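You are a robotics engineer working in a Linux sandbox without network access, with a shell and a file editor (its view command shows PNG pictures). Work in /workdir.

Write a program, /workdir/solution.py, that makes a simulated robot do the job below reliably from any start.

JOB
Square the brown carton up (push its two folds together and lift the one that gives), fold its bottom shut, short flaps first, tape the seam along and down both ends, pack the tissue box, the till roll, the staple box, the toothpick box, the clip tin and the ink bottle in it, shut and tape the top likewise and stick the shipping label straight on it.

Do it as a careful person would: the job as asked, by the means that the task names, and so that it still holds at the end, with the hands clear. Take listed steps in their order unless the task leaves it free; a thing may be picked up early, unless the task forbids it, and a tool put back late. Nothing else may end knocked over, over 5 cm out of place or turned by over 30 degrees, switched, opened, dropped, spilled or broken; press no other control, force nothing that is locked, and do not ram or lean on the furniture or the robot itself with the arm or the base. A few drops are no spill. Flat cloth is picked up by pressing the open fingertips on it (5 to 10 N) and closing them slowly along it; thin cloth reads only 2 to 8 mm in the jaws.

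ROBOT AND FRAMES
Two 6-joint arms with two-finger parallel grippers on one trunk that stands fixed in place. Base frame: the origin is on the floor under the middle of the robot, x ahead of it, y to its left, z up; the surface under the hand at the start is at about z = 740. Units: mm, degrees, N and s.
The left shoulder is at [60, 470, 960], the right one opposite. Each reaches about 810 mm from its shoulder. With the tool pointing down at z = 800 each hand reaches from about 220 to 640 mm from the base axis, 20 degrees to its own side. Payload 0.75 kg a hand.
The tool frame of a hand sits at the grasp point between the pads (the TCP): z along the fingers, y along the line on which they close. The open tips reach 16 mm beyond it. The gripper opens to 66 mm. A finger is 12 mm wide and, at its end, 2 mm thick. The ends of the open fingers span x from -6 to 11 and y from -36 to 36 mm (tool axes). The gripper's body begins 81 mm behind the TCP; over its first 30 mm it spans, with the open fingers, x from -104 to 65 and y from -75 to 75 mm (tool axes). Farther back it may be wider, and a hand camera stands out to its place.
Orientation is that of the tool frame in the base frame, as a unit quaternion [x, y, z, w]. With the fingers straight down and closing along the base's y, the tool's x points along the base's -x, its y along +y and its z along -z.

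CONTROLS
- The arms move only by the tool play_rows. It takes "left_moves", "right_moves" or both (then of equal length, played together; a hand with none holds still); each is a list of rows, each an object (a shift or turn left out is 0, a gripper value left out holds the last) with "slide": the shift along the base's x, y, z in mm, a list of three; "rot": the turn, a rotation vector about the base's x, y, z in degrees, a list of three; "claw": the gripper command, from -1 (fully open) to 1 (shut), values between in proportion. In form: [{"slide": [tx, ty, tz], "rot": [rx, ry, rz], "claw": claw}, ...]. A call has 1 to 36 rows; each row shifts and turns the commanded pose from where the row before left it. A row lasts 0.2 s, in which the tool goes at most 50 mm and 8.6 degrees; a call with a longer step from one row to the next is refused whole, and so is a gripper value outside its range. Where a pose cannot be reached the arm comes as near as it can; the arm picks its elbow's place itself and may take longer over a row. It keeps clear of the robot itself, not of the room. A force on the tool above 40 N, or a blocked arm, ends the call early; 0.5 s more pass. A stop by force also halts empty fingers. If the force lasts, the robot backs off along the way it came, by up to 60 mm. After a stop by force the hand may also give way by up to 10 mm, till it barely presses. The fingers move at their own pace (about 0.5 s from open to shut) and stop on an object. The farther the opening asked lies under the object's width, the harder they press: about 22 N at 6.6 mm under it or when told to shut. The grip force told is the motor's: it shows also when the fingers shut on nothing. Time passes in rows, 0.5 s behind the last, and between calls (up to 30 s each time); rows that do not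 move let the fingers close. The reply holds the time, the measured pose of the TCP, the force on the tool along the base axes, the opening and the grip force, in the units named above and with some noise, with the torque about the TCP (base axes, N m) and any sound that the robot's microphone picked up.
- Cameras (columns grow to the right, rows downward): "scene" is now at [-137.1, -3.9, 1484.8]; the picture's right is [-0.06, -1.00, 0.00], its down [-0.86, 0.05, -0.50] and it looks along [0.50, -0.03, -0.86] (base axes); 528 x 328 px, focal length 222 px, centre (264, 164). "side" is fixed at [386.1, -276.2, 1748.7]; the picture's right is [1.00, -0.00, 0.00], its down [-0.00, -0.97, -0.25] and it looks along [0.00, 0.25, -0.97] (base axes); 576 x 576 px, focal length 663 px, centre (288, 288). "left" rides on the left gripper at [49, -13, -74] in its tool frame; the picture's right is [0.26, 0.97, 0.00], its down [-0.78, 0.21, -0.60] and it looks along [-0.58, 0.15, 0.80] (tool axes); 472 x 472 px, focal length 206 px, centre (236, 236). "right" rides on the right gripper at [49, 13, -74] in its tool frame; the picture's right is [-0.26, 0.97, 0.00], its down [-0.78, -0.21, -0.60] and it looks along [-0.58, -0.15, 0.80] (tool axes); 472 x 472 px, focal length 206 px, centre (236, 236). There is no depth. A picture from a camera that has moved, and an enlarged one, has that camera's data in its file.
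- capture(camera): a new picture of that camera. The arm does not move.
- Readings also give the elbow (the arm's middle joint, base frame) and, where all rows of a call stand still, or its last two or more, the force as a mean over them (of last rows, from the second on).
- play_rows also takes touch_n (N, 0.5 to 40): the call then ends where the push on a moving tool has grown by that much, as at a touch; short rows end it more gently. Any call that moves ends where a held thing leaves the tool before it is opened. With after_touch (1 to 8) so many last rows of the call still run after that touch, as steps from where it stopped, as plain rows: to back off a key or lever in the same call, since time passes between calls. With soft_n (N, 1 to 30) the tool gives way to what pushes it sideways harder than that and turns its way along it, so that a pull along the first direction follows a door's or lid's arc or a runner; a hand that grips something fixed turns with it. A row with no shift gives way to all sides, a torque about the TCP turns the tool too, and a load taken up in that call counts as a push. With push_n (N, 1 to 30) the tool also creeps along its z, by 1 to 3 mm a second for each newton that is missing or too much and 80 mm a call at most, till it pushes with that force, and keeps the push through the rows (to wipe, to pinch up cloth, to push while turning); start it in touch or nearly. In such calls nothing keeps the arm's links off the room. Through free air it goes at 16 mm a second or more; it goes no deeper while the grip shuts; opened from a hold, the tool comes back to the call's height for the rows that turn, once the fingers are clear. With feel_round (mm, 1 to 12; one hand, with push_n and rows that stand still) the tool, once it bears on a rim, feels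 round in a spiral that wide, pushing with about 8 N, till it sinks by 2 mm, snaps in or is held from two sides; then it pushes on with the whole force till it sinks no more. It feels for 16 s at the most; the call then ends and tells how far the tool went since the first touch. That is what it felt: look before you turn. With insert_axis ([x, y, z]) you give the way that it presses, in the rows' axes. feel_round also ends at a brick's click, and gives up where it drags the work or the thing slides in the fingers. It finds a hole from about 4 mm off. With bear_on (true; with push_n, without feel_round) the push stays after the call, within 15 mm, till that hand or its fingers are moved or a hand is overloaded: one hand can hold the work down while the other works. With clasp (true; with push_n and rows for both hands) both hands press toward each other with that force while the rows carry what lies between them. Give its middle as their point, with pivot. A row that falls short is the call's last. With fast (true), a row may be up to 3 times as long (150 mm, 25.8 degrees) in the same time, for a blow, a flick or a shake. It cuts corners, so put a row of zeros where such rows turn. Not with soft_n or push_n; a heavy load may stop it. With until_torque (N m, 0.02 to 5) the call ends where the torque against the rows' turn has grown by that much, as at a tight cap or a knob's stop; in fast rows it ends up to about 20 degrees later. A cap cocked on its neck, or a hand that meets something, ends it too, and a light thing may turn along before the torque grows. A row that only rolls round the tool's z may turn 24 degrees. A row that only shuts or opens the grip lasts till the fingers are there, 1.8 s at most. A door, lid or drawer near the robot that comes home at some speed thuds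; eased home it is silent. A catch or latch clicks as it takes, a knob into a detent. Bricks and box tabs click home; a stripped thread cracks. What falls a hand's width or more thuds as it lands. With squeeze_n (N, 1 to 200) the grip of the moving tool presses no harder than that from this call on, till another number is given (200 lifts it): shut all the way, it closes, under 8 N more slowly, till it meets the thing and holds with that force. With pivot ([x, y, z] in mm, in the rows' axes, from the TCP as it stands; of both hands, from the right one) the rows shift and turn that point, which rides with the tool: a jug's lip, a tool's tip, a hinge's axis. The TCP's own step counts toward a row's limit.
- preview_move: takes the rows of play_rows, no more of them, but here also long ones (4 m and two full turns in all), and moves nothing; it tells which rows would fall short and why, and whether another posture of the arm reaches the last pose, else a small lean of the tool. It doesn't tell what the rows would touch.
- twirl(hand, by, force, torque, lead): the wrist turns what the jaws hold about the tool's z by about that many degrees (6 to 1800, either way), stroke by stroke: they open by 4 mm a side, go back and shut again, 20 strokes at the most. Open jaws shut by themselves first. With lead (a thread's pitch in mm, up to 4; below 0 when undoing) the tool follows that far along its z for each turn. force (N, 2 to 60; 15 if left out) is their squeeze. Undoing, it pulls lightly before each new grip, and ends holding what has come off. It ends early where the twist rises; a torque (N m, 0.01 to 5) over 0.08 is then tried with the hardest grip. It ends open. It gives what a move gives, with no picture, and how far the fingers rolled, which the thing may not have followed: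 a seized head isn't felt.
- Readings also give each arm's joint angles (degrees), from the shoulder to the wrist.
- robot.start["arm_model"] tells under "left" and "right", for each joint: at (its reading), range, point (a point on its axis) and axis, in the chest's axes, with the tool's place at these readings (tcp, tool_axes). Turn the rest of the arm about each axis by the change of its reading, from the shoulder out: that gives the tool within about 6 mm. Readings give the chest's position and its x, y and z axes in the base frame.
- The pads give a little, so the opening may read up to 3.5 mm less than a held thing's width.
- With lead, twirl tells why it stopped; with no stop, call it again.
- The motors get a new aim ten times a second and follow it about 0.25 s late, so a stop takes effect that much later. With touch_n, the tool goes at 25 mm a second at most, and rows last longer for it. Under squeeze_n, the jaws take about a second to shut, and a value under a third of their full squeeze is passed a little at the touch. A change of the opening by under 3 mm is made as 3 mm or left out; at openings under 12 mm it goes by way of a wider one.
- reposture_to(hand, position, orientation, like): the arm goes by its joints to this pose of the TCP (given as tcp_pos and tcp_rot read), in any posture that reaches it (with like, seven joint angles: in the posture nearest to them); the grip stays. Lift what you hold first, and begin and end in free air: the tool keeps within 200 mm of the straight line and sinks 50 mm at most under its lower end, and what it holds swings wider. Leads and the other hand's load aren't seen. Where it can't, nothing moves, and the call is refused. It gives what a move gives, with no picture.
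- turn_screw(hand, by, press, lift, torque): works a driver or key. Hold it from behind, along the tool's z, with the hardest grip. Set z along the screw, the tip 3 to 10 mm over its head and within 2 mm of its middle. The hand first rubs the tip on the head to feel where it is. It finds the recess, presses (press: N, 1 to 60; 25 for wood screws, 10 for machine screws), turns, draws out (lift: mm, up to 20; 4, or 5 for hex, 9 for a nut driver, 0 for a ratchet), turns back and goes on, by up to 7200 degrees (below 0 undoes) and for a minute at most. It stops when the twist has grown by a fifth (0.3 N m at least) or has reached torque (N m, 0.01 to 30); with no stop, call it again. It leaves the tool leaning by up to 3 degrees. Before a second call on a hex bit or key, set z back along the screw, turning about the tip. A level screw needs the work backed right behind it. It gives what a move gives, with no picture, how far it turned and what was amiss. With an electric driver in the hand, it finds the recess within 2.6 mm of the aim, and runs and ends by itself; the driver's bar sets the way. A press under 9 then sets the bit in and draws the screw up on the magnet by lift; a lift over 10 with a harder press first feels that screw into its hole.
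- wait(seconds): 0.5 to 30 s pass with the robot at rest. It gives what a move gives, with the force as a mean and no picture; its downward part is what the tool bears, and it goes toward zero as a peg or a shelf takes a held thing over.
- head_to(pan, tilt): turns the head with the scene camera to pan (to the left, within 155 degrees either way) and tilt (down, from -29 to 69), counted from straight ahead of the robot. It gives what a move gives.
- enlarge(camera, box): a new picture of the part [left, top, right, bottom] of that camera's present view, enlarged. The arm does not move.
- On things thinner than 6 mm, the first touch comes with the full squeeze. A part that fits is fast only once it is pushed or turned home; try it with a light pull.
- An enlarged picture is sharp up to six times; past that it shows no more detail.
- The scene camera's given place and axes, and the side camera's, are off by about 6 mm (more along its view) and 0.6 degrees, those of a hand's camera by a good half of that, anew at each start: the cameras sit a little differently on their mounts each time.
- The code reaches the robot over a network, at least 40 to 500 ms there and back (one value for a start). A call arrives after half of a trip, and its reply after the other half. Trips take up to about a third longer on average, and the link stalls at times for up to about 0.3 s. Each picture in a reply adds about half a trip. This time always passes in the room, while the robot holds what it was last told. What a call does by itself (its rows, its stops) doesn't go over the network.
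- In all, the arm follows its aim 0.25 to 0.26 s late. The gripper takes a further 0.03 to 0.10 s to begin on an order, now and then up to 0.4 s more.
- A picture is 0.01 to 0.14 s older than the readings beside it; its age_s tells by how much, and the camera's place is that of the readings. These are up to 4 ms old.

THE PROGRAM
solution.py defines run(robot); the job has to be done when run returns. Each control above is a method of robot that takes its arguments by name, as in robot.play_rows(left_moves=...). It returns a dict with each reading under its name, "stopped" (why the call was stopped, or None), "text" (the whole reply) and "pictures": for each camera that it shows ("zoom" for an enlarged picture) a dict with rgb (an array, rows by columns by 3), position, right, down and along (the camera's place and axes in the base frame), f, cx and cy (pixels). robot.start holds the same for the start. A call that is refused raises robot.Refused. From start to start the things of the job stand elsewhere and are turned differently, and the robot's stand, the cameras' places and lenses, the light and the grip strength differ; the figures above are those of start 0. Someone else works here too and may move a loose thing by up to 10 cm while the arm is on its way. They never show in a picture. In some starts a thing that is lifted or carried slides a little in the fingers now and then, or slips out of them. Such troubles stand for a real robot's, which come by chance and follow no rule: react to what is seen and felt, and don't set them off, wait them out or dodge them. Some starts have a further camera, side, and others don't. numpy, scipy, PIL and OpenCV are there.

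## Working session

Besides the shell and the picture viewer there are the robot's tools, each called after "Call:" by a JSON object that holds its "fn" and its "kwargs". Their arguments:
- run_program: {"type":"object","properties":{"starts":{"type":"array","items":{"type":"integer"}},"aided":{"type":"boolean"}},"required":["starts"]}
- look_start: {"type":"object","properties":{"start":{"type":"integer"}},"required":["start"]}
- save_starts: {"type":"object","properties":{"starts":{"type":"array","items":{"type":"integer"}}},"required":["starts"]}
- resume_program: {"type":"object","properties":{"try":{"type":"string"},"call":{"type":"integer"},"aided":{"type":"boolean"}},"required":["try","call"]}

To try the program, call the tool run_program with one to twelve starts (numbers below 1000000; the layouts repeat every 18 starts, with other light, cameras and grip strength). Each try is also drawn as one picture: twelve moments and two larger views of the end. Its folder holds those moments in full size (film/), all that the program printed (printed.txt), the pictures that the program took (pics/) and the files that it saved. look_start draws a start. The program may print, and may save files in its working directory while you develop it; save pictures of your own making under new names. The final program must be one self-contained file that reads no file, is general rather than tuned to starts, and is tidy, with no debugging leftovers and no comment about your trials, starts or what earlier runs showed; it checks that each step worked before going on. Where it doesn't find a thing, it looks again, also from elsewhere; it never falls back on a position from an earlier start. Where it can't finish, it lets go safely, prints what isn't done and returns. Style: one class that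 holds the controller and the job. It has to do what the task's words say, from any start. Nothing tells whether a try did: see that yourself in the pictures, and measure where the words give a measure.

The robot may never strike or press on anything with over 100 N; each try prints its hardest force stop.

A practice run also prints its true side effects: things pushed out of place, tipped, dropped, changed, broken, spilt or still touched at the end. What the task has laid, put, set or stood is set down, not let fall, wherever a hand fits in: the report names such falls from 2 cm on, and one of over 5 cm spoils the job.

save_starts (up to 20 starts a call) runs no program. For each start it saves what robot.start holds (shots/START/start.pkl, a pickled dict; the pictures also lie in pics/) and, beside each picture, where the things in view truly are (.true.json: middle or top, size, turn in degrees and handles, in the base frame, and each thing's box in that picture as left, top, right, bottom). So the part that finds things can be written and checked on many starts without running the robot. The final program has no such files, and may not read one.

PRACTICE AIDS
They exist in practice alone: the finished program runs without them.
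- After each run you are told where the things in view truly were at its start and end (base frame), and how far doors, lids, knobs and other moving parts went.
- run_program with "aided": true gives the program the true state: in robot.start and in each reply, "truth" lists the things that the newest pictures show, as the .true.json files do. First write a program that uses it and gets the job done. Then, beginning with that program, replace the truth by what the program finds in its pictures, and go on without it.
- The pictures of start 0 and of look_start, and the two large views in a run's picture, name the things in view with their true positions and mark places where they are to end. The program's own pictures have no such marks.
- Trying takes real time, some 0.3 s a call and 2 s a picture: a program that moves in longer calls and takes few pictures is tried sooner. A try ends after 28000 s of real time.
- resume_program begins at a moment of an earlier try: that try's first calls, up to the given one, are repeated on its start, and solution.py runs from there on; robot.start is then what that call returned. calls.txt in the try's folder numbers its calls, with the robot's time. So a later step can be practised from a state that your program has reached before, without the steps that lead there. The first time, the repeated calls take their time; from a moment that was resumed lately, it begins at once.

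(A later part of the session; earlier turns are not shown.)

View /workdir/out/m.png

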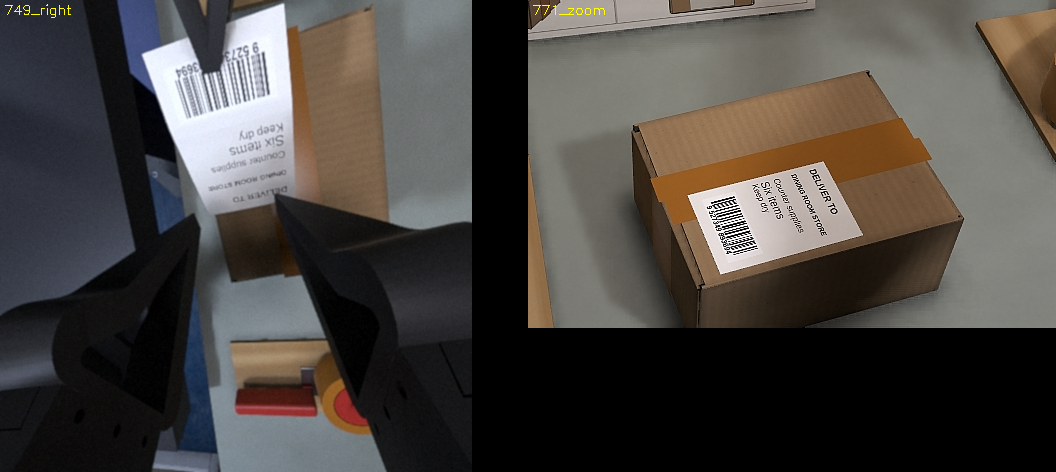

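```bash
cd /workdir && ls && wc -l src/*
```

```text
__pycache__
b.sh
ck.sh
dry.sh
e.py
full.py
kin.py
l.sh
lib0.py
old
out
pics
runs
shots
solution.py
src
start0
tools
v.sh
   205 src/1_math.py
   185 src/2_shapes.py
   304 src/2_sight.py
   255 src/3_motion.py
   212 src/4_look.py
   190 src/5_square.py
   120 src/6_fold.py
   181 src/7_tape.py
   150 src/8_pack.py
    94 src/9_label.py
   187 src/dev.py
  2083 total
```

```bash
cd /workdir && cat src/1_math.py src/2_shapes.py
```

```text
import math
from collections import namedtuple
from contextlib import suppress
from itertools import cycle, product

import cv2
import numpy as np
from scipy.ndimage import gaussian_filter1d, grey_dilation, maximum_filter1d
from scipy.optimize import least_squares
from scipy.spatial.distance import cdist
from scipy.spatial.transform import Rotation

HANDS = ("left", "right")
TABLE, MAT, FEED = 740.0, 748.0, 823.0
TIP = 16.0


def vec(*v):
    return np.array(v, float)


X, Y, Z = np.eye(3)
TOE, HEEL = vec(-6, 0, TIP), vec(6, 0, TIP)


def first(pair):
    return pair[0]


def norm(v):
    return float(np.linalg.norm(v))


def unit(v):
    return np.asarray(v, float) / np.linalg.norm(v)


def cos(a):
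    return math.cos(math.radians(a))


def sin(a):
    return math.sin(math.radians(a))


def heading(v):
    return math.degrees(math.atan2(v[1], v[0]))


def wrap(a, period=360.0):
    return (a + period / 2) % period - period / 2


def turn(v):
    """Rotation matrix of a rotation vector in degrees."""
    return cv2.Rodrigues(np.radians(np.asarray(v, float)))[0]


def turn_of(R):
    return np.degrees(Rotation.from_matrix(R).as_rotvec())


def Rx(a):
    c, s = cos(a), sin(a)
    return np.array([[1, 0, 0], [0, c, -s], [0, s, c]])


def Ry(a):
    c, s = cos(a), sin(a)
    return np.array([[c, 0, s], [0, 1, 0], [-s, 0, c]])


def Rz(a):
    c, s = cos(a), sin(a)
    return np.array([[c, -s, 0], [s, c, 0], [0, 0, 1]])


def axes(z, y):
    """The frame with this z axis whose y axis is nearest to y."""
    z = unit(z)
    y = unit(y - z * (y @ z))
    return np.column_stack([np.cross(y, z), y, z])


def leaning(toward, tilt, y):
    """Tool axes that point down and, by the tilt, along a level direction."""
    return axes(toward * sin(tilt) - Z * cos(tilt), y)


def tip_at(p, R, point=(0, 0, TIP)):
    """The tool pose that has a point of the tool at p."""
    return p - R @ point, R


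def moved(pose, by):
    return pose[0] + by, pose[1]


def backed(pose, by):
    return moved(pose, -by * pose[1][:, 2])


# Arm kinematics. A posture is the six moving joints in degrees.

UPPER = math.hypot(60, 300)
UPPER_BEND = math.degrees(math.atan2(60, 300))
FORE = 300.0
PALM = 199.7
JOINT_RANGE = np.array([[-175, 175], [-104, 70], [2, 178], [-175, 175], [-105, 126], [-175, 175]], float)
PARK = vec(-15, -17, 108, 0, 89, 0)
JOINT_FRICTION = vec(0.22, 0.55, 0.42, 0.3, 0.14, 0.28)
JOINT_STIFFNESS = vec(70, 215, 190, 25, 70, 10) * 1000 * math.pi / 180


def side(hand):
    return 1 if hand == "right" else -1


def shoulder(hand):
    return vec(60, -470 * side(hand), 960)


def chain(hand, q, foot=np.eye(3)):
    """Elbow, wrist, TCP and tool axes of a posture; foot is the tilt of the arm's mount."""
    g = side(hand)
    waist = foot @ Rz(g * q[0])
    elbow = shoulder(hand) + waist @ Ry(q[1]) @ vec(60, 0, 300)
    fore = waist @ Ry(q[1] + q[2] - 90)
    wrist = elbow + fore[:, 0] * FORE
    R = fore @ Rx(g * q[3]) @ Ry(q[4]) @ Rx(g * q[5]) @ Ry(90)
    return elbow, wrist, wrist + R[:, 2] * PALM, R


def inverse(hand, p, R, near=None, foot=np.eye(3)):
    """The posture for a tool pose (the one nearest to near), or None out of reach."""
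    g = side(hand)
    d, R = (p - R[:, 2] * PALM - shoulder(hand)) @ foot, foot.T @ R
    span = norm(d)
    if not 20 < span < UPPER + FORE - 0.5:
        return None
    lift = math.degrees(math.acos((UPPER ** 2 + span ** 2 - FORE ** 2) / (2 * UPPER * span)))
    bend = 180 - math.degrees(math.acos((UPPER ** 2 + FORE ** 2 - span ** 2) / (2 * UPPER * FORE)))
    q1 = math.degrees(math.atan2(math.hypot(d[0], d[1]), d[2])) - lift - UPPER_BEND
    q2 = bend + UPPER_BEND
    M = (Rz(heading(d)) @ Ry(q1 + q2 - 90)).T @ R @ Ry(-90)
    q = vec(g * heading(d), q1, q2, g * heading((-M[2, 0], M[1, 0])),
            math.degrees(math.acos(max(-1, min(1, M[0, 0])))), g * heading((M[0, 2], M[0, 1])))
    if near is None:
        return q
    both = [q, q * (1, 1, 1, 1, -1, 1) + (0, 0, 0, 180, 0, 180)]
    return min((near + wrap(c - near) for c in both), key=lambda c: np.abs(c - near).sum())


def margin(q):
    """Degrees that are left to the nearest joint limit."""
    return -99.0 if q is None else float(min((q - JOINT_RANGE[:, 0]).min(), (JOINT_RANGE[:, 1] - q).min()))


def sag(hand, q):
    """How far the soft joints give under the arm's own weight."""
    elbow, wrist, tcp, _ = chain(hand, q)
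    out = Rz(side(hand) * q[0])[:, 0]
    e, w, t = ((p - shoulder(hand)) @ out for p in (elbow, wrist, tcp))
    return vec(0, (e + 1.2 * w + 0.8 * t) * 0.95e-3, (1.2 * (w - e) + 0.8 * (t - e)) * 0.92e-3, 0, 0, 0)


def wind_up(hand, q, force, point):
    """How far the joints' commands must lead for a point of the tool to exert a force."""
    g = side(hand)
    elbow, wrist, tcp, R = chain(hand, q)
    across = Rz(g * q[0])[:, 1]
    fore = unit(wrist - elbow)
    pivots = np.array([shoulder(hand), shoulder(hand), elbow, wrist, wrist, wrist])
    spins = np.array([g * Z, across, across, g * fore, turn(g * q[3] * fore) @ across, g * R[:, 2]])
    return np.cross(spins, tcp + R @ point - pivots) @ force / JOINT_STIFFNESS


def slack(q):
    """Degrees that are left to a joint limit, a stretched or folded elbow or a straight wrist."""
    return -99.0 if q is None else min(margin(q), q[2] - 24, 168 - q[2], q[4] - 8)


def hand_balls(hand, opening):
    """Balls that fill the gripper, in the tool's axes; the first FINGER_BALLS fill the fingers' ends."""
    finger = ((3.5, 2, 12, 3), (6.5, 5, 0, 4.5), (9.5, 9, -14, 6.5), (12.5, 13.5, -30, 9), (16, 18, -50, 12),
              (14, 18, -68, 12))
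    return np.array([(i * x, j * (opening / 2 + y), z, r) for x, y, z, r in finger for i in (-1, 1) for j in (-1, 1)]
                    + [(x, y, -87, 13) for x in (-7, 7) for y in range(-63, 64, 21)]
                    + [(-12, 0, -116, 24), (-52, 0, -116, 18), (-90, 0, -120, 29), (50, 13 * side(hand), -80, 14),
                       (35, 13 * side(hand), -95, 10), (0, 0, -150, 31), (0, 0, -180, 33), (0, 0, -205, 33)])


FINGER_BALLS = 16


def arm_balls(hand, q, foot, tool):
    """The balls of a tool, and of the arm that holds it, in the base frame."""
    elbow, wrist, tcp, R = chain(hand, q, foot)
    part = np.linspace(0.15, 1, 7)[:, None]
    middles = np.vstack([tcp + tool[:, :3] @ R.T, wrist + (elbow - wrist) * part,
                         shoulder(hand) + (elbow - shoulder(hand)) * part[1::2]])
    return np.column_stack([middles, np.r_[tool[:, 3], [34] * 7, [45] * 3]])


Trouble, NoWay, Moved = RuntimeError, NotImplementedError, InterruptedError


# Shapes. A block is (axes, middle, half sizes); balls are rows of x, y, z, radius.

LONG, SHORT, FLAP, BOARD = 105.0, 80.0, 80.0, 3.5
HINGE = (50.5, 47.0, 50.5, 47.0)
FRONT, RIGHT, BACK, LEFT = range(4)
FOLDING_PLACE, PACKING_PLACE = (380, -200, -75), (420, -400, -95)


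Box = namedtuple("Box", "middle R corner upper lower", defaults=(90.0, (0, 0, 0, 0), (0, 0, 0, 0)))


def panels(box):
    """The carton's blocks: wall, upper flap and lower flap of each side. Flaps count inward."""
    a, b = X * LONG, Rz(box.corner)[:, 0] * SHORT
    blocks = []
    for k, (at, along) in enumerate(((-b, a), (a, b), (b, -a), (-a, -b))):
        S, half = box.R @ Rz(heading(along)), norm(along)
        at = box.middle + box.R @ at - S[:, 1] * BOARD / 2
        blocks.append((S, at, vec(half, BOARD / 2, HINGE[k])))
        for end, fold in ((1, box.upper[k]), (-1, box.lower[k])):
            F = S @ Rx(-end * fold)
            blocks.append((F, at + end * (S[:, 2] * HINGE[k] + F[:, 2] * FLAP / 2), vec(half - 3, BOARD / 2, FLAP / 2)))
    return blocks


def lying(x, y, yaw, corner=2.0):
    """The carton lying on its front wall, whose middle is at x, y."""
    R = Rz(yaw) @ Rx(90)
    return Box(vec(x, y, TABLE + BOARD) + R @ Rz(corner)[:, 0] * SHORT, R, corner)


def upright(x, y, yaw, corner=90.0):
    return Box(vec(x, y, TABLE + HINGE[FRONT] + FLAP), Rz(yaw), corner)


def measures(box):
    return vec(*box.middle[:2], heading(box.R[:, 0]), box.corner, *box.upper)


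def remeasured(box, x, y, yaw, corner, *upper):
    """The carton in the same attitude with other measures."""
    z = TABLE + BOARD + SHORT * sin(corner) if lies(box) else box.middle[2]
    return Box(vec(x, y, z), Rz(yaw - heading(box.R[:, 0])) @ box.R, corner, upper, box.lower)


def folded(box, k, fold):
    return box._replace(upper=(*box.upper[:k], fold, *box.upper[k + 1:]))


def lies(box):
    return box.R[2, 2] < 0.7


def flat_carton(*place):
    return panels(lying(*place))


def on_flap(box, k, along, out, fold=None):
    """A point in an upper flap at some fold, and the flap's axes: along the hinge, inward, outward."""
    F, middle, _ = panels(box if fold is None else folded(box, k, fold))[3 * k + 1]
    return middle + F @ (along, 0, out - FLAP / 2), F


def pinching(box, k, along, out, slant, flip, fold=None):
    """The tool pose that has an upper flap between the fingertips; the tool slants along the hinge."""
    p, F = on_flap(box, k, along, out, fold)
    return tip_at(p, F @ leaning(X, slant, flip * Y))


def standing(x, y, yaw, size, foot=TABLE):
    return Rz(yaw), vec(x, y, foot + size[2] / 2), vec(*size) / 2


def round_thing(x, y, radius, height, foot):
    return [standing(x, y, yaw, (1.92 * radius, 0.8 * radius, height), foot) for yaw in (0, 45, 90, 135)]


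# Goods in the order of packing: colour, size, width and depth of the grip, berth in the carton, and what is under it.
Good = namedtuple("Good", "colour size width depth berth on", defaults=(None,))
GOODS = {"staple box": Good("yellow", (64, 38, 26), 38, 14, (-51, -28, 223)),
         "toothpick box": Good("blue", (60, 34, 30), 34, 15, (-51, -28, 223), "staple box"),
         "tissue box": Good("green", (70, 46, 40), 46, 16, (54, 28, 47)),
         "clip tin": Good("red", (48, 48, 28), 48, 15, (54, 28, 47), "tissue box"),
         "till roll": Good("white", (45, 45, 57), 45, 16, (-61, 39, 133)),
         "ink bottle": Good("ink", (32, 32, 63), 18, 11, (5, -49, 257))}
STOWING_TILT = 28


def is_round(name):
    return GOODS[name].size[0] == GOODS[name].size[1]


def good_blocks(name, x, y, yaw, foot):
    size = GOODS[name].size
    return round_thing(x, y, size[0] / 2, size[2], foot) if is_round(name) else [standing(x, y, yaw, size, foot)]


def good_balls(name, x, y, yaw, foot):
    a, b, c = GOODS[name].size
    r = min(b, c) / 2
    return carried(np.array([(i * (a / 2 - r), j * (b / 2 - r), r, r + 2) for i in (-1, 1) for j in (-1, 1)]),
                   vec(x, y, foot), Rz(yaw))


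def taking(name, x, y, yaw, foot, tilt):
    """The tool pose that has one of the goods between the fingertips."""
    return tip_at(vec(x, y, foot + GOODS[name].size[2] - GOODS[name].depth), Rz(yaw) @ leaning(X, tilt, Y))


# The tape gun's axes: x toward its nose, y against the way it tapes, z away from the side on which it lies.
GRIP, ROLLER, REEL, NOSE = vec(-90, -17, 0), vec(141.5, -50, 0), vec(38, 8.8, 0), vec(153.5, -50, -29)
GUN_MIDDLE, GUN_WEIGHT = vec(20, -8, 0), 4.0
GUN_BALLS = np.array([(*(REEL + Rz(a)[:, 0] * 30), 29) for a in range(0, 360, 45)] + [(x, -17, 0, 14) for x in (-140, -40)]
                     + [(x, y, z, 12) for x, y in (ROLLER[:2], (118, -28), (105, -45)) for z in (-17, 0, 17)])

# The gun's way: the roller's place along, across and over the carton's top, the gun's lean, and its push ahead and down.
PASSING = ((140, 15, 80, 20, 0, 0), (0, 15, 80, 20, 0, 0), (-140, 10, 76, 20, 0, 0), (-142, 0, -10, 8, 0, 0), (-138, 0, -46, 3, 0, 0))
UP_THE_END = ((-128, 0, -44, 3, 0, 0), *((-120.5, 0, up, 3, 3, 0) for up in (-44, -44, -24, -4)))
OVER_THE_EDGE = ((-126, 0, -2, 3, 0, 0), (-128, 8, 68, 14, 0, 0), (-90, 8, 68, 14, 0, 0), (-90, 4, 40, 10, 0, 0), (-90, 0, 17, 8, 0, 0))
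ALONG_THE_SEAM = ((-90, 0, 12, 8, 0, 5), *((along, 0, 12, 8, 0, 7) for along in (-90, -80, *range(-56, 95, 25))))
ROUND_THE_EDGE = ((94, 0, 16, 8, 0, 0), (106, 0, 26, 25, 0, 0), (122, 0, 22, 55, 0, 0), (134, 0, 6, 74, 0, 0), (132, 0, -12, 80, 0, 0))
DOWN_THE_END = ((120.5, 0, -12, 80, -1.5, 0), *((120.5, 0, up, 80, -4, 0) for up in (-12, -24, -35, -45)))
CUTTING = tuple((120.5, 0, -45, lean, -3, 0) for lean in (65, 52, 45, 38, 31, 25))
TAPING = UP_THE_END + OVER_THE_EDGE + ALONG_THE_SEAM + ROUND_THE_EDGE + DOWN_THE_END


def gun_blocks(p, R):
    parts = [standing(-87, -17, 0, (130, 22, 32), -16), *round_thing(*REEL[:2], 55, 54, -29),
             *round_thing(*ROLLER[:2], 12, 54, -29), standing(112, -32, 0, (36, 30, 54), -29)]
    return [(R @ S, p + R @ middle, half) for S, middle, half in parts]


def holding_gun(p, R, angle, back=0.0, high=0.0):
    """The tool pose that holds the gun at p, R by its handle, with the fingers at an angle to it."""
    return tip_at(p + R @ (GRIP + (-back, 0, 7 + high)), R @ axes(vec(cos(angle), 0, -sin(angle)), Y), (0, 0, 3))


# The label: how deep it is pinched, the fingertips' way off the feeder, and their way along and over the carton's top.
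PINCH = 16
PEELING = ((0, 0, 35), (0, -20, 60), (0, -35, 100))
LAYING = ((-29, 80), (-29, 56), (-35, 40), (-39, 25), (-40, 14))


def border(a, b):
    """Points along the border of a rectangle with these half sides."""
    return np.array([(x, y) for x in np.linspace(-a, a, 2 + int(a / 8)) for y in np.linspace(-b, b, 2 + int(b / 8))
                     if abs(x) == a or abs(y) == b])


def carried(balls, p, R):
    return np.column_stack([p + balls[:, :3] @ R.T, balls[:, 3]])


# Squaring up: the corner's angle, how far the front wall is lifted, the hands' tilts, and their push.
SQUARING = ((2, 0, 26, 33, 0), (7, 0, 26, 33, 15), (16, 0, 26, 32, 13), (28, 0, 26, 30, 7), (42, 0, 26, 28, 4),
            (55, 0, 26, 26, 3), (60, 5, 27, 25, 2), (70, 12, 30, 25, 2), (80, 20, 35, 25, 2), (90, 26, 42, 25, 2),
            (100, 30, 48, 25, 2), (110, 34, 52, 26, 2), (120, 42, 54, 30, 2), (130, 53, 56, 40, 2),
            (135, 57, 58, 45, 2))
EASING = ((130, 53, 56, 40, 1), (120, 42, 54, 30, 1), (110, 32, 52, 25, 0.7), (100, 20, 48, 25, 0.7),
          (92, 8, 44, 25, 0.5), (85, 3, 42, 25, 0))
# Standing it up: how far it is rolled, and the part of its way that it has gone.
STANDING = ((0, 0), (15, 0.1), (30, 0.25), (45, 0.45), (60, 0.7), (75, 0.9), (90, 1))


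def at_folds(place, corner, lift, left_tilt, right_tilt, off=0.0):
    """The tool poses that have the fingertips at the two folds of the lying carton."""
    u, v, _ = Rz(place[2]).T
    foot = vec(*place[:2], TABLE + BOARD) + u * LONG - v * 20
    left = foot - u * (2 * LONG * cos(lift) + off) + Z * 2 * LONG * sin(lift)
    right = foot + u * (2 * SHORT * cos(corner - lift) + off) + Z * 2 * SHORT * sin(corner - lift)
    return {"left": tip_at(left, leaning(u, left_tilt, v), TOE), "right": tip_at(right, leaning(-u, right_tilt, -v), TOE)}


def gaps(balls, blocks):
    """The distance from each ball to the nearest block."""
    R, middle, half = map(np.array, zip(*blocks))
    local = (balls[:, :3] @ np.concatenate(R, 1)).reshape(len(balls), -1, 3) - np.einsum("bi,bij->bj", middle, R)
    out = np.abs(local) - half
    return (np.linalg.norm(np.maximum(out, 0), axis=2) + np.minimum(out.max(2), 0)).min(1) - balls[:, 3]


def apart(a, b):
    return (cdist(a[:, :3], b[:, :3]) - a[:, 3:] - b[:, 3]).min()
```

```bash
cd /workdir && cat src/3_motion.py
```

```text
class Packer:
    """The controller and the job."""

    def __init__(self, robot):
        self.robot = robot
        self.last = robot.start
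        self.zero = {h: np.zeros(6) for h in HANDS}
        self.foot = {h: np.eye(3) for h in HANDS}
        self.held = {h: np.zeros((0, 4)) for h in HANDS}
        self.things = {"table": [standing(700, 0, 0, (1100, 3000, 100), TABLE - 100)],
                       "trunk": [standing(-110, 0, 0, (600, 1240, 93)), standing(-150, 0, 0, (160, 200, 900))]}
        self.point = {h: vec(0, 0, TIP) for h in HANDS}
        self.load = {h: (np.zeros(3), np.zeros(3)) for h in HANDS}
        self.aim, self.goal, self.posture, self.lag, self.trim, self.push = {}, {}, {}, {}, {}, {}
        self.goods, self.packed = {}, []
        self.mount = {"scene": np.zeros(6)}
        self.gains = {}
        for h in HANDS:
            self.resync(h)
            (p, R), camera = self.pose(h), view_of(robot.start["pictures"][h])
            self.mount[h] = np.r_[(camera.p - p) @ R, turn_of(R.T @ camera.R)]

    # ---- motion ----

    def call(self, name, **args):
        reply = getattr(self.robot, name)(**args)
        if "left_tcp_pos" in reply:
            self.last = reply
        return reply

    def forward(self, h, q):
        return chain(h, q, self.foot[h])[2:]

    def inverse(self, h, p, R, near=None):
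        return inverse(h, p, R, near, self.foot[h])

    def joints(self, h):
        """The true posture: the readings put right by the calibration."""
        coarse = np.delete(vec(*self.last[h + "_joint angles"]), 2)
        R = Rotation.from_quat(self.last[h + "_tcp_rot"]).as_matrix()
        fine = inverse(h, vec(*self.last[h + "_tcp_pos"]), R, coarse)
        return (coarse if fine is None or np.abs(fine - coarse).max() > 2 else fine) + self.zero[h]

    def pose(self, h):
        return self.forward(h, self.joints(h))

    def tip(self, h):
        p, R = self.pose(h)
        return p + R @ self.point[h]

    def force(self, h):
        return np.array(self.last[h + "_wrist_force"], float)

    def opening(self, h):
        return float(self.last[h + "_opening"])

    def resync(self, h):
        """Take the arm's command to be where it stands."""
        q = self.joints(h)
        self.posture[h], self.goal[h] = q, self.forward(h, q)
        self.lag[h], self.trim[h], self.push[h] = np.zeros(6), np.zeros(6), np.zeros(3)
        self.aim[h] = chain(h, q - self.zero[h] - sag(h, q))[2:]

    def row_to(self, h, q):
        """The step of the command that brings the arm to a true posture."""
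        self.lag[h] = np.clip(self.lag[h] + 1.5 * (q - self.posture[h]), -JOINT_FRICTION, JOINT_FRICTION)
        self.posture[h] = q
        lead = self.lag[h] + self.trim[h] + wind_up(h, q, self.push[h], self.point[h]) + wind_up(h, q, *self.load[h])
        p, R = chain(h, q - self.zero[h] - sag(h, q) + lead)[2:]
        slide, rot = p - self.aim[h][0], turn_of(R @ self.aim[h][1].T)
        k = min(1.0, 49.5 / max(norm(slide), 1e-9), 8.5 / max(norm(rot), 1e-9))
        self.aim[h] = (self.aim[h][0] + k * slide, turn(k * rot) @ self.aim[h][1])
        return {"slide": (k * slide).tolist(), "rot": (k * rot).tolist()}

    def play(self, postures, jaws=None, hold=0, **options):
        """Runs through lists of postures, one a row; tells why it was stopped, if it was."""
        count = len(next(iter(postures.values())))
        postures = {h: list(qs) + [qs[-1]] * hold for h, qs in postures.items()}
        for first in range(0, count + hold, 36):
            rows = {h: [self.row_to(h, q) for q in qs[first:first + 36]] for h, qs in postures.items()}
            for h, opening in (jaws or {}).items():
                rows[h][0]["claw"] = 1 - 2 * min(opening, 66) / 66
            reply = self.call("play_rows", **{h + "_moves": r for h, r in rows.items()}, **options)
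            if reply["stopped"]:
                for h in postures:
                    self.resync(h)
                return reply["stopped"]
        for h in postures:
            self.goal[h] = self.forward(h, self.posture[h])
        return None

    def trace(self, paths, step=25.0, swing=6.0):
        """Postures along straight lines through lists of tool poses."""
        at = {h: self.goal[h] for h in paths}
        out = {h: [self.posture[h]] for h in paths}
        for poses in zip(*paths.values()):
            legs = {h: (p - at[h][0], turn_of(R @ at[h][1].T)) for h, (p, R) in zip(paths, poses)}
            n = math.ceil(max(1e-3, *(max(norm(d) / step, norm(r) / swing) for d, r in legs.values())))
            for h, (d, r) in legs.items():
                for k in range(1, n + 1):
                    q = self.inverse(h, at[h][0] + d * k / n, turn(r * k / n) @ at[h][1], out[h][-1])
                    if margin(q) < -1:
                        raise Trouble(f"the {h} arm does not reach {np.round(at[h][0] + d * k / n)}")
                    out[h].append(q)
            at = dict(zip(paths, poses))
        return {h: qs[1:] for h, qs in out.items()}

    def follow(self, paths, step=25.0, swing=6.0, **options):
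        return self.play(self.trace(paths, step, swing), **options)

    def move(self, h, p=None, R=None, opening=None, **options):
        pose = (self.goal[h][0] if p is None else p, self.goal[h][1] if R is None else R)
        return self.follow({h: [pose]}, jaws=None if opening is None else {h: opening}, **options)

    def shift(self, h, d, **options):
        return self.move(h, self.goal[h][0] + d, **options)

    def stay(self, *hands, hold=1):
        return self.play({h: [self.posture[h]] for h in hands}, hold=hold)

    def ease(self, *hands):
        """From their next move on, these hands (or both) push no more."""
        for h in hands or HANDS:
            self.push[h] = np.zeros(3)

    def grip(self, h, opening, **options):
        """Sets the jaws to an opening in mm."""
        self.play({h: [self.posture[h]]}, jaws={h: opening}, hold=2, **options)
        return self.opening(h)

    def settle(self, *hands, within=1.5, tries=3):
        """In free air, corrects the command till the tool stands at its goal."""
        for _ in range(tries):
            off = [h for h in hands if norm(self.pose(h)[0] - self.goal[h][0]) > within]
            if not off:
                break
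            for h in off:
                miss = self.posture[h] - self.joints(h)
                lag = np.where(np.abs(miss) > 0.12, 0.8 * np.sign(miss) * JOINT_FRICTION, self.lag[h])
                self.trim[h] = np.clip(self.trim[h] + 0.8 * miss, -6, 6)
                self.lag[h] = lag
            self.play({h: [self.posture[h]] for h in off})

    def touch_down(self, *hands, most=16):
        """Lowers hands in small steps till they bear on something."""
        for _ in range(most // 2):
            was = {h: self.tip(h)[2] for h in hands}
            self.follow({h: [moved(self.goal[h], -2 * Z)] for h in hands})
            for h in was:
                if was[h] - self.tip(h)[2] < 0.5 and self.pose(h)[0][2] - self.goal[h][0][2] > 2:
                    self.goal[h] = moved(self.goal[h], Z * (self.pose(h)[0] - self.goal[h][0]))
                    self.posture[h] = self.inverse(h, *self.goal[h], self.posture[h])
                    hands = [other for other in hands if other != h]
            if not hands:
                return True
        return False

    def swing_to(self, targets, **options):
        """Takes arms through free air to postures, by their joints."""
        n = 1
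        for h, q in targets.items():
            way = [self.forward(h, self.posture[h] + (q - self.posture[h]) * k / 8) for k in range(9)]
            for (p0, R0), (p1, R1) in zip(way, way[1:]):
                n = max(n, math.ceil(8 * max(norm(p1 - p0) / 40, norm(turn_of(R1 @ R0.T)) / 7.5)))
        return self.play({h: [self.posture[h] + (q - self.posture[h]) * k / n for k in range(1, n + 1)]
                          for h, q in targets.items()}, **options)

    # ---- planning ----

    def balls(self, h, q=None, opening=None):
        tool = np.vstack([hand_balls(h, self.opening(h) if opening is None else opening), self.held[h]])
        return arm_balls(h, self.posture[h] if q is None else q, self.foot[h], tool)

    def room(self, h, postures, opening=None, touching=(), others=None):
        """The least clearance of an arm in each posture. Fingers and what they hold may be touching some things."""
        tool = np.vstack([hand_balls(h, self.opening(h) if opening is None else opening), self.held[h]])
        balls = np.array([arm_balls(h, q, self.foot[h], tool) for q in postures])
        flat = balls.reshape(-1, 4)
        gap = gaps(flat, [b for name, bs in self.things.items() if name not in touching for b in bs])
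        arms = [self.balls(HANDS[h == "left"], q) for q in others or [None]]
        gap = np.minimum(gap.reshape(len(postures), -1).min(1), [apart(a, b) - 12 for a, b in zip(balls, cycle(arms))])
        touched = [b for name in touching for b in self.things.get(name, [])]
        if touched:
            body = np.delete(balls, np.r_[:FINGER_BALLS, len(tool) - len(self.held[h]):len(tool)], 1)
            gap = np.minimum(gap, gaps(body.reshape(-1, 4), touched).reshape(len(postures), -1).min(1))
        return gap

    def rate(self, h, ways, want=20.0, least=0.0, **where):
        """Of ways, each (cost, poses, key), the whole cost and the key of the cheapest that is in reach and clear."""
        rated = []
        for cost, poses, key in ways:
            qs = [None]
            for pose in poses:
                qs.append(self.inverse(h, *pose, qs[-1]))
                if slack(qs[-1]) < 2:
                    break
            else:
                tight = max(0, 20 - min(map(slack, qs[1:])))
                rated.append((cost + tight ** 2 / 12 + np.abs(qs[1] - self.posture[h]).max() / 60, qs[1:], key))
        best = (np.inf, None)
        for cost, qs, key in sorted(rated, key=first):
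            if cost > best[0]:
                break
            room = self.room(h, qs, **where).min()
            cost += 60 * (max(0, want - room) / (want - least)) ** 2
            if room > least and cost < best[0]:
                best = (cost, key)
        return best

    def choose(self, h, what, ways, **how):
        cost, key = self.rate(h, ways, **how)
        if cost == np.inf:
            raise NoWay(f"the {h} hand finds no way to {what}")
        return key

    def route(self, h, q):
        """Postures by which an arm gets to q clear of everything."""
        def lifted(q):
            p, R = self.forward(h, q)
            home = unit((shoulder(h) - p) * (1, 1, 0))
            shifts = [-R[:, 2] * 60] + [Z * a + home * b for a, b in ((60, 20), (130, 60), (70, 130), (220, 140))]
            return [[]] + [[c] for c in (self.inverse(h, p + d, R, q) for d in shifts) if slack(c) > 0]

        start = self.posture[h]
        ends = self.room(h, [start, q])
        routes = [[start] + a + via + b + [q] for via in ([], [PARK]) for a in lifted(start) for b in lifted(q)]
        best = (np.inf, None)
        for way in sorted(routes, key=lambda w: sum(norm((a - b)[:5] * (3, 3, 2, 1, 1)) for a, b in zip(w, w[1:]))):
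            qs = np.vstack([np.linspace(a, b, 2 + int(np.abs((a - b) * (9, 9, 8, 3, 3, 2)).max() / 20))
                            for a, b in zip(way, way[1:])])
            gone = np.r_[0, np.cumsum(np.linalg.norm(np.diff([self.forward(h, c)[0] for c in qs], axis=0), axis=1))]
            need = np.minimum(25, np.minimum(ends[0] + gone / 6, ends[1] + (gone[-1] - gone) / 6) - 3)
            lack = (need - self.room(h, qs)).max()
            if lack <= 0:
                return way[1:]
            best = min(best, (lack, way), key=first)
        if best[0] > 15:
            raise Trouble(f"the {h} arm finds no clear way")
        return best[1][1:]

    def go(self, h, pose, opening=None):
        """Takes an arm through free air to a tool pose or a posture."""
        q = self.inverse(h, *pose) if len(pose) == 2 else pose
        if margin(q) < 0:
            raise Trouble(f"the {h} arm does not reach {np.round(pose[0])}")
        for via in self.route(h, q):
            if self.swing_to({h: via}, jaws=None if opening is None or via is not q else {h: opening}):
                raise Trouble(f"the {h} arm was stopped on its way")

    def park(self, *hands):
        for h in hands:
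            if np.abs(self.posture[h] - PARK).max() > 1:
                self.go(h, PARK)
```

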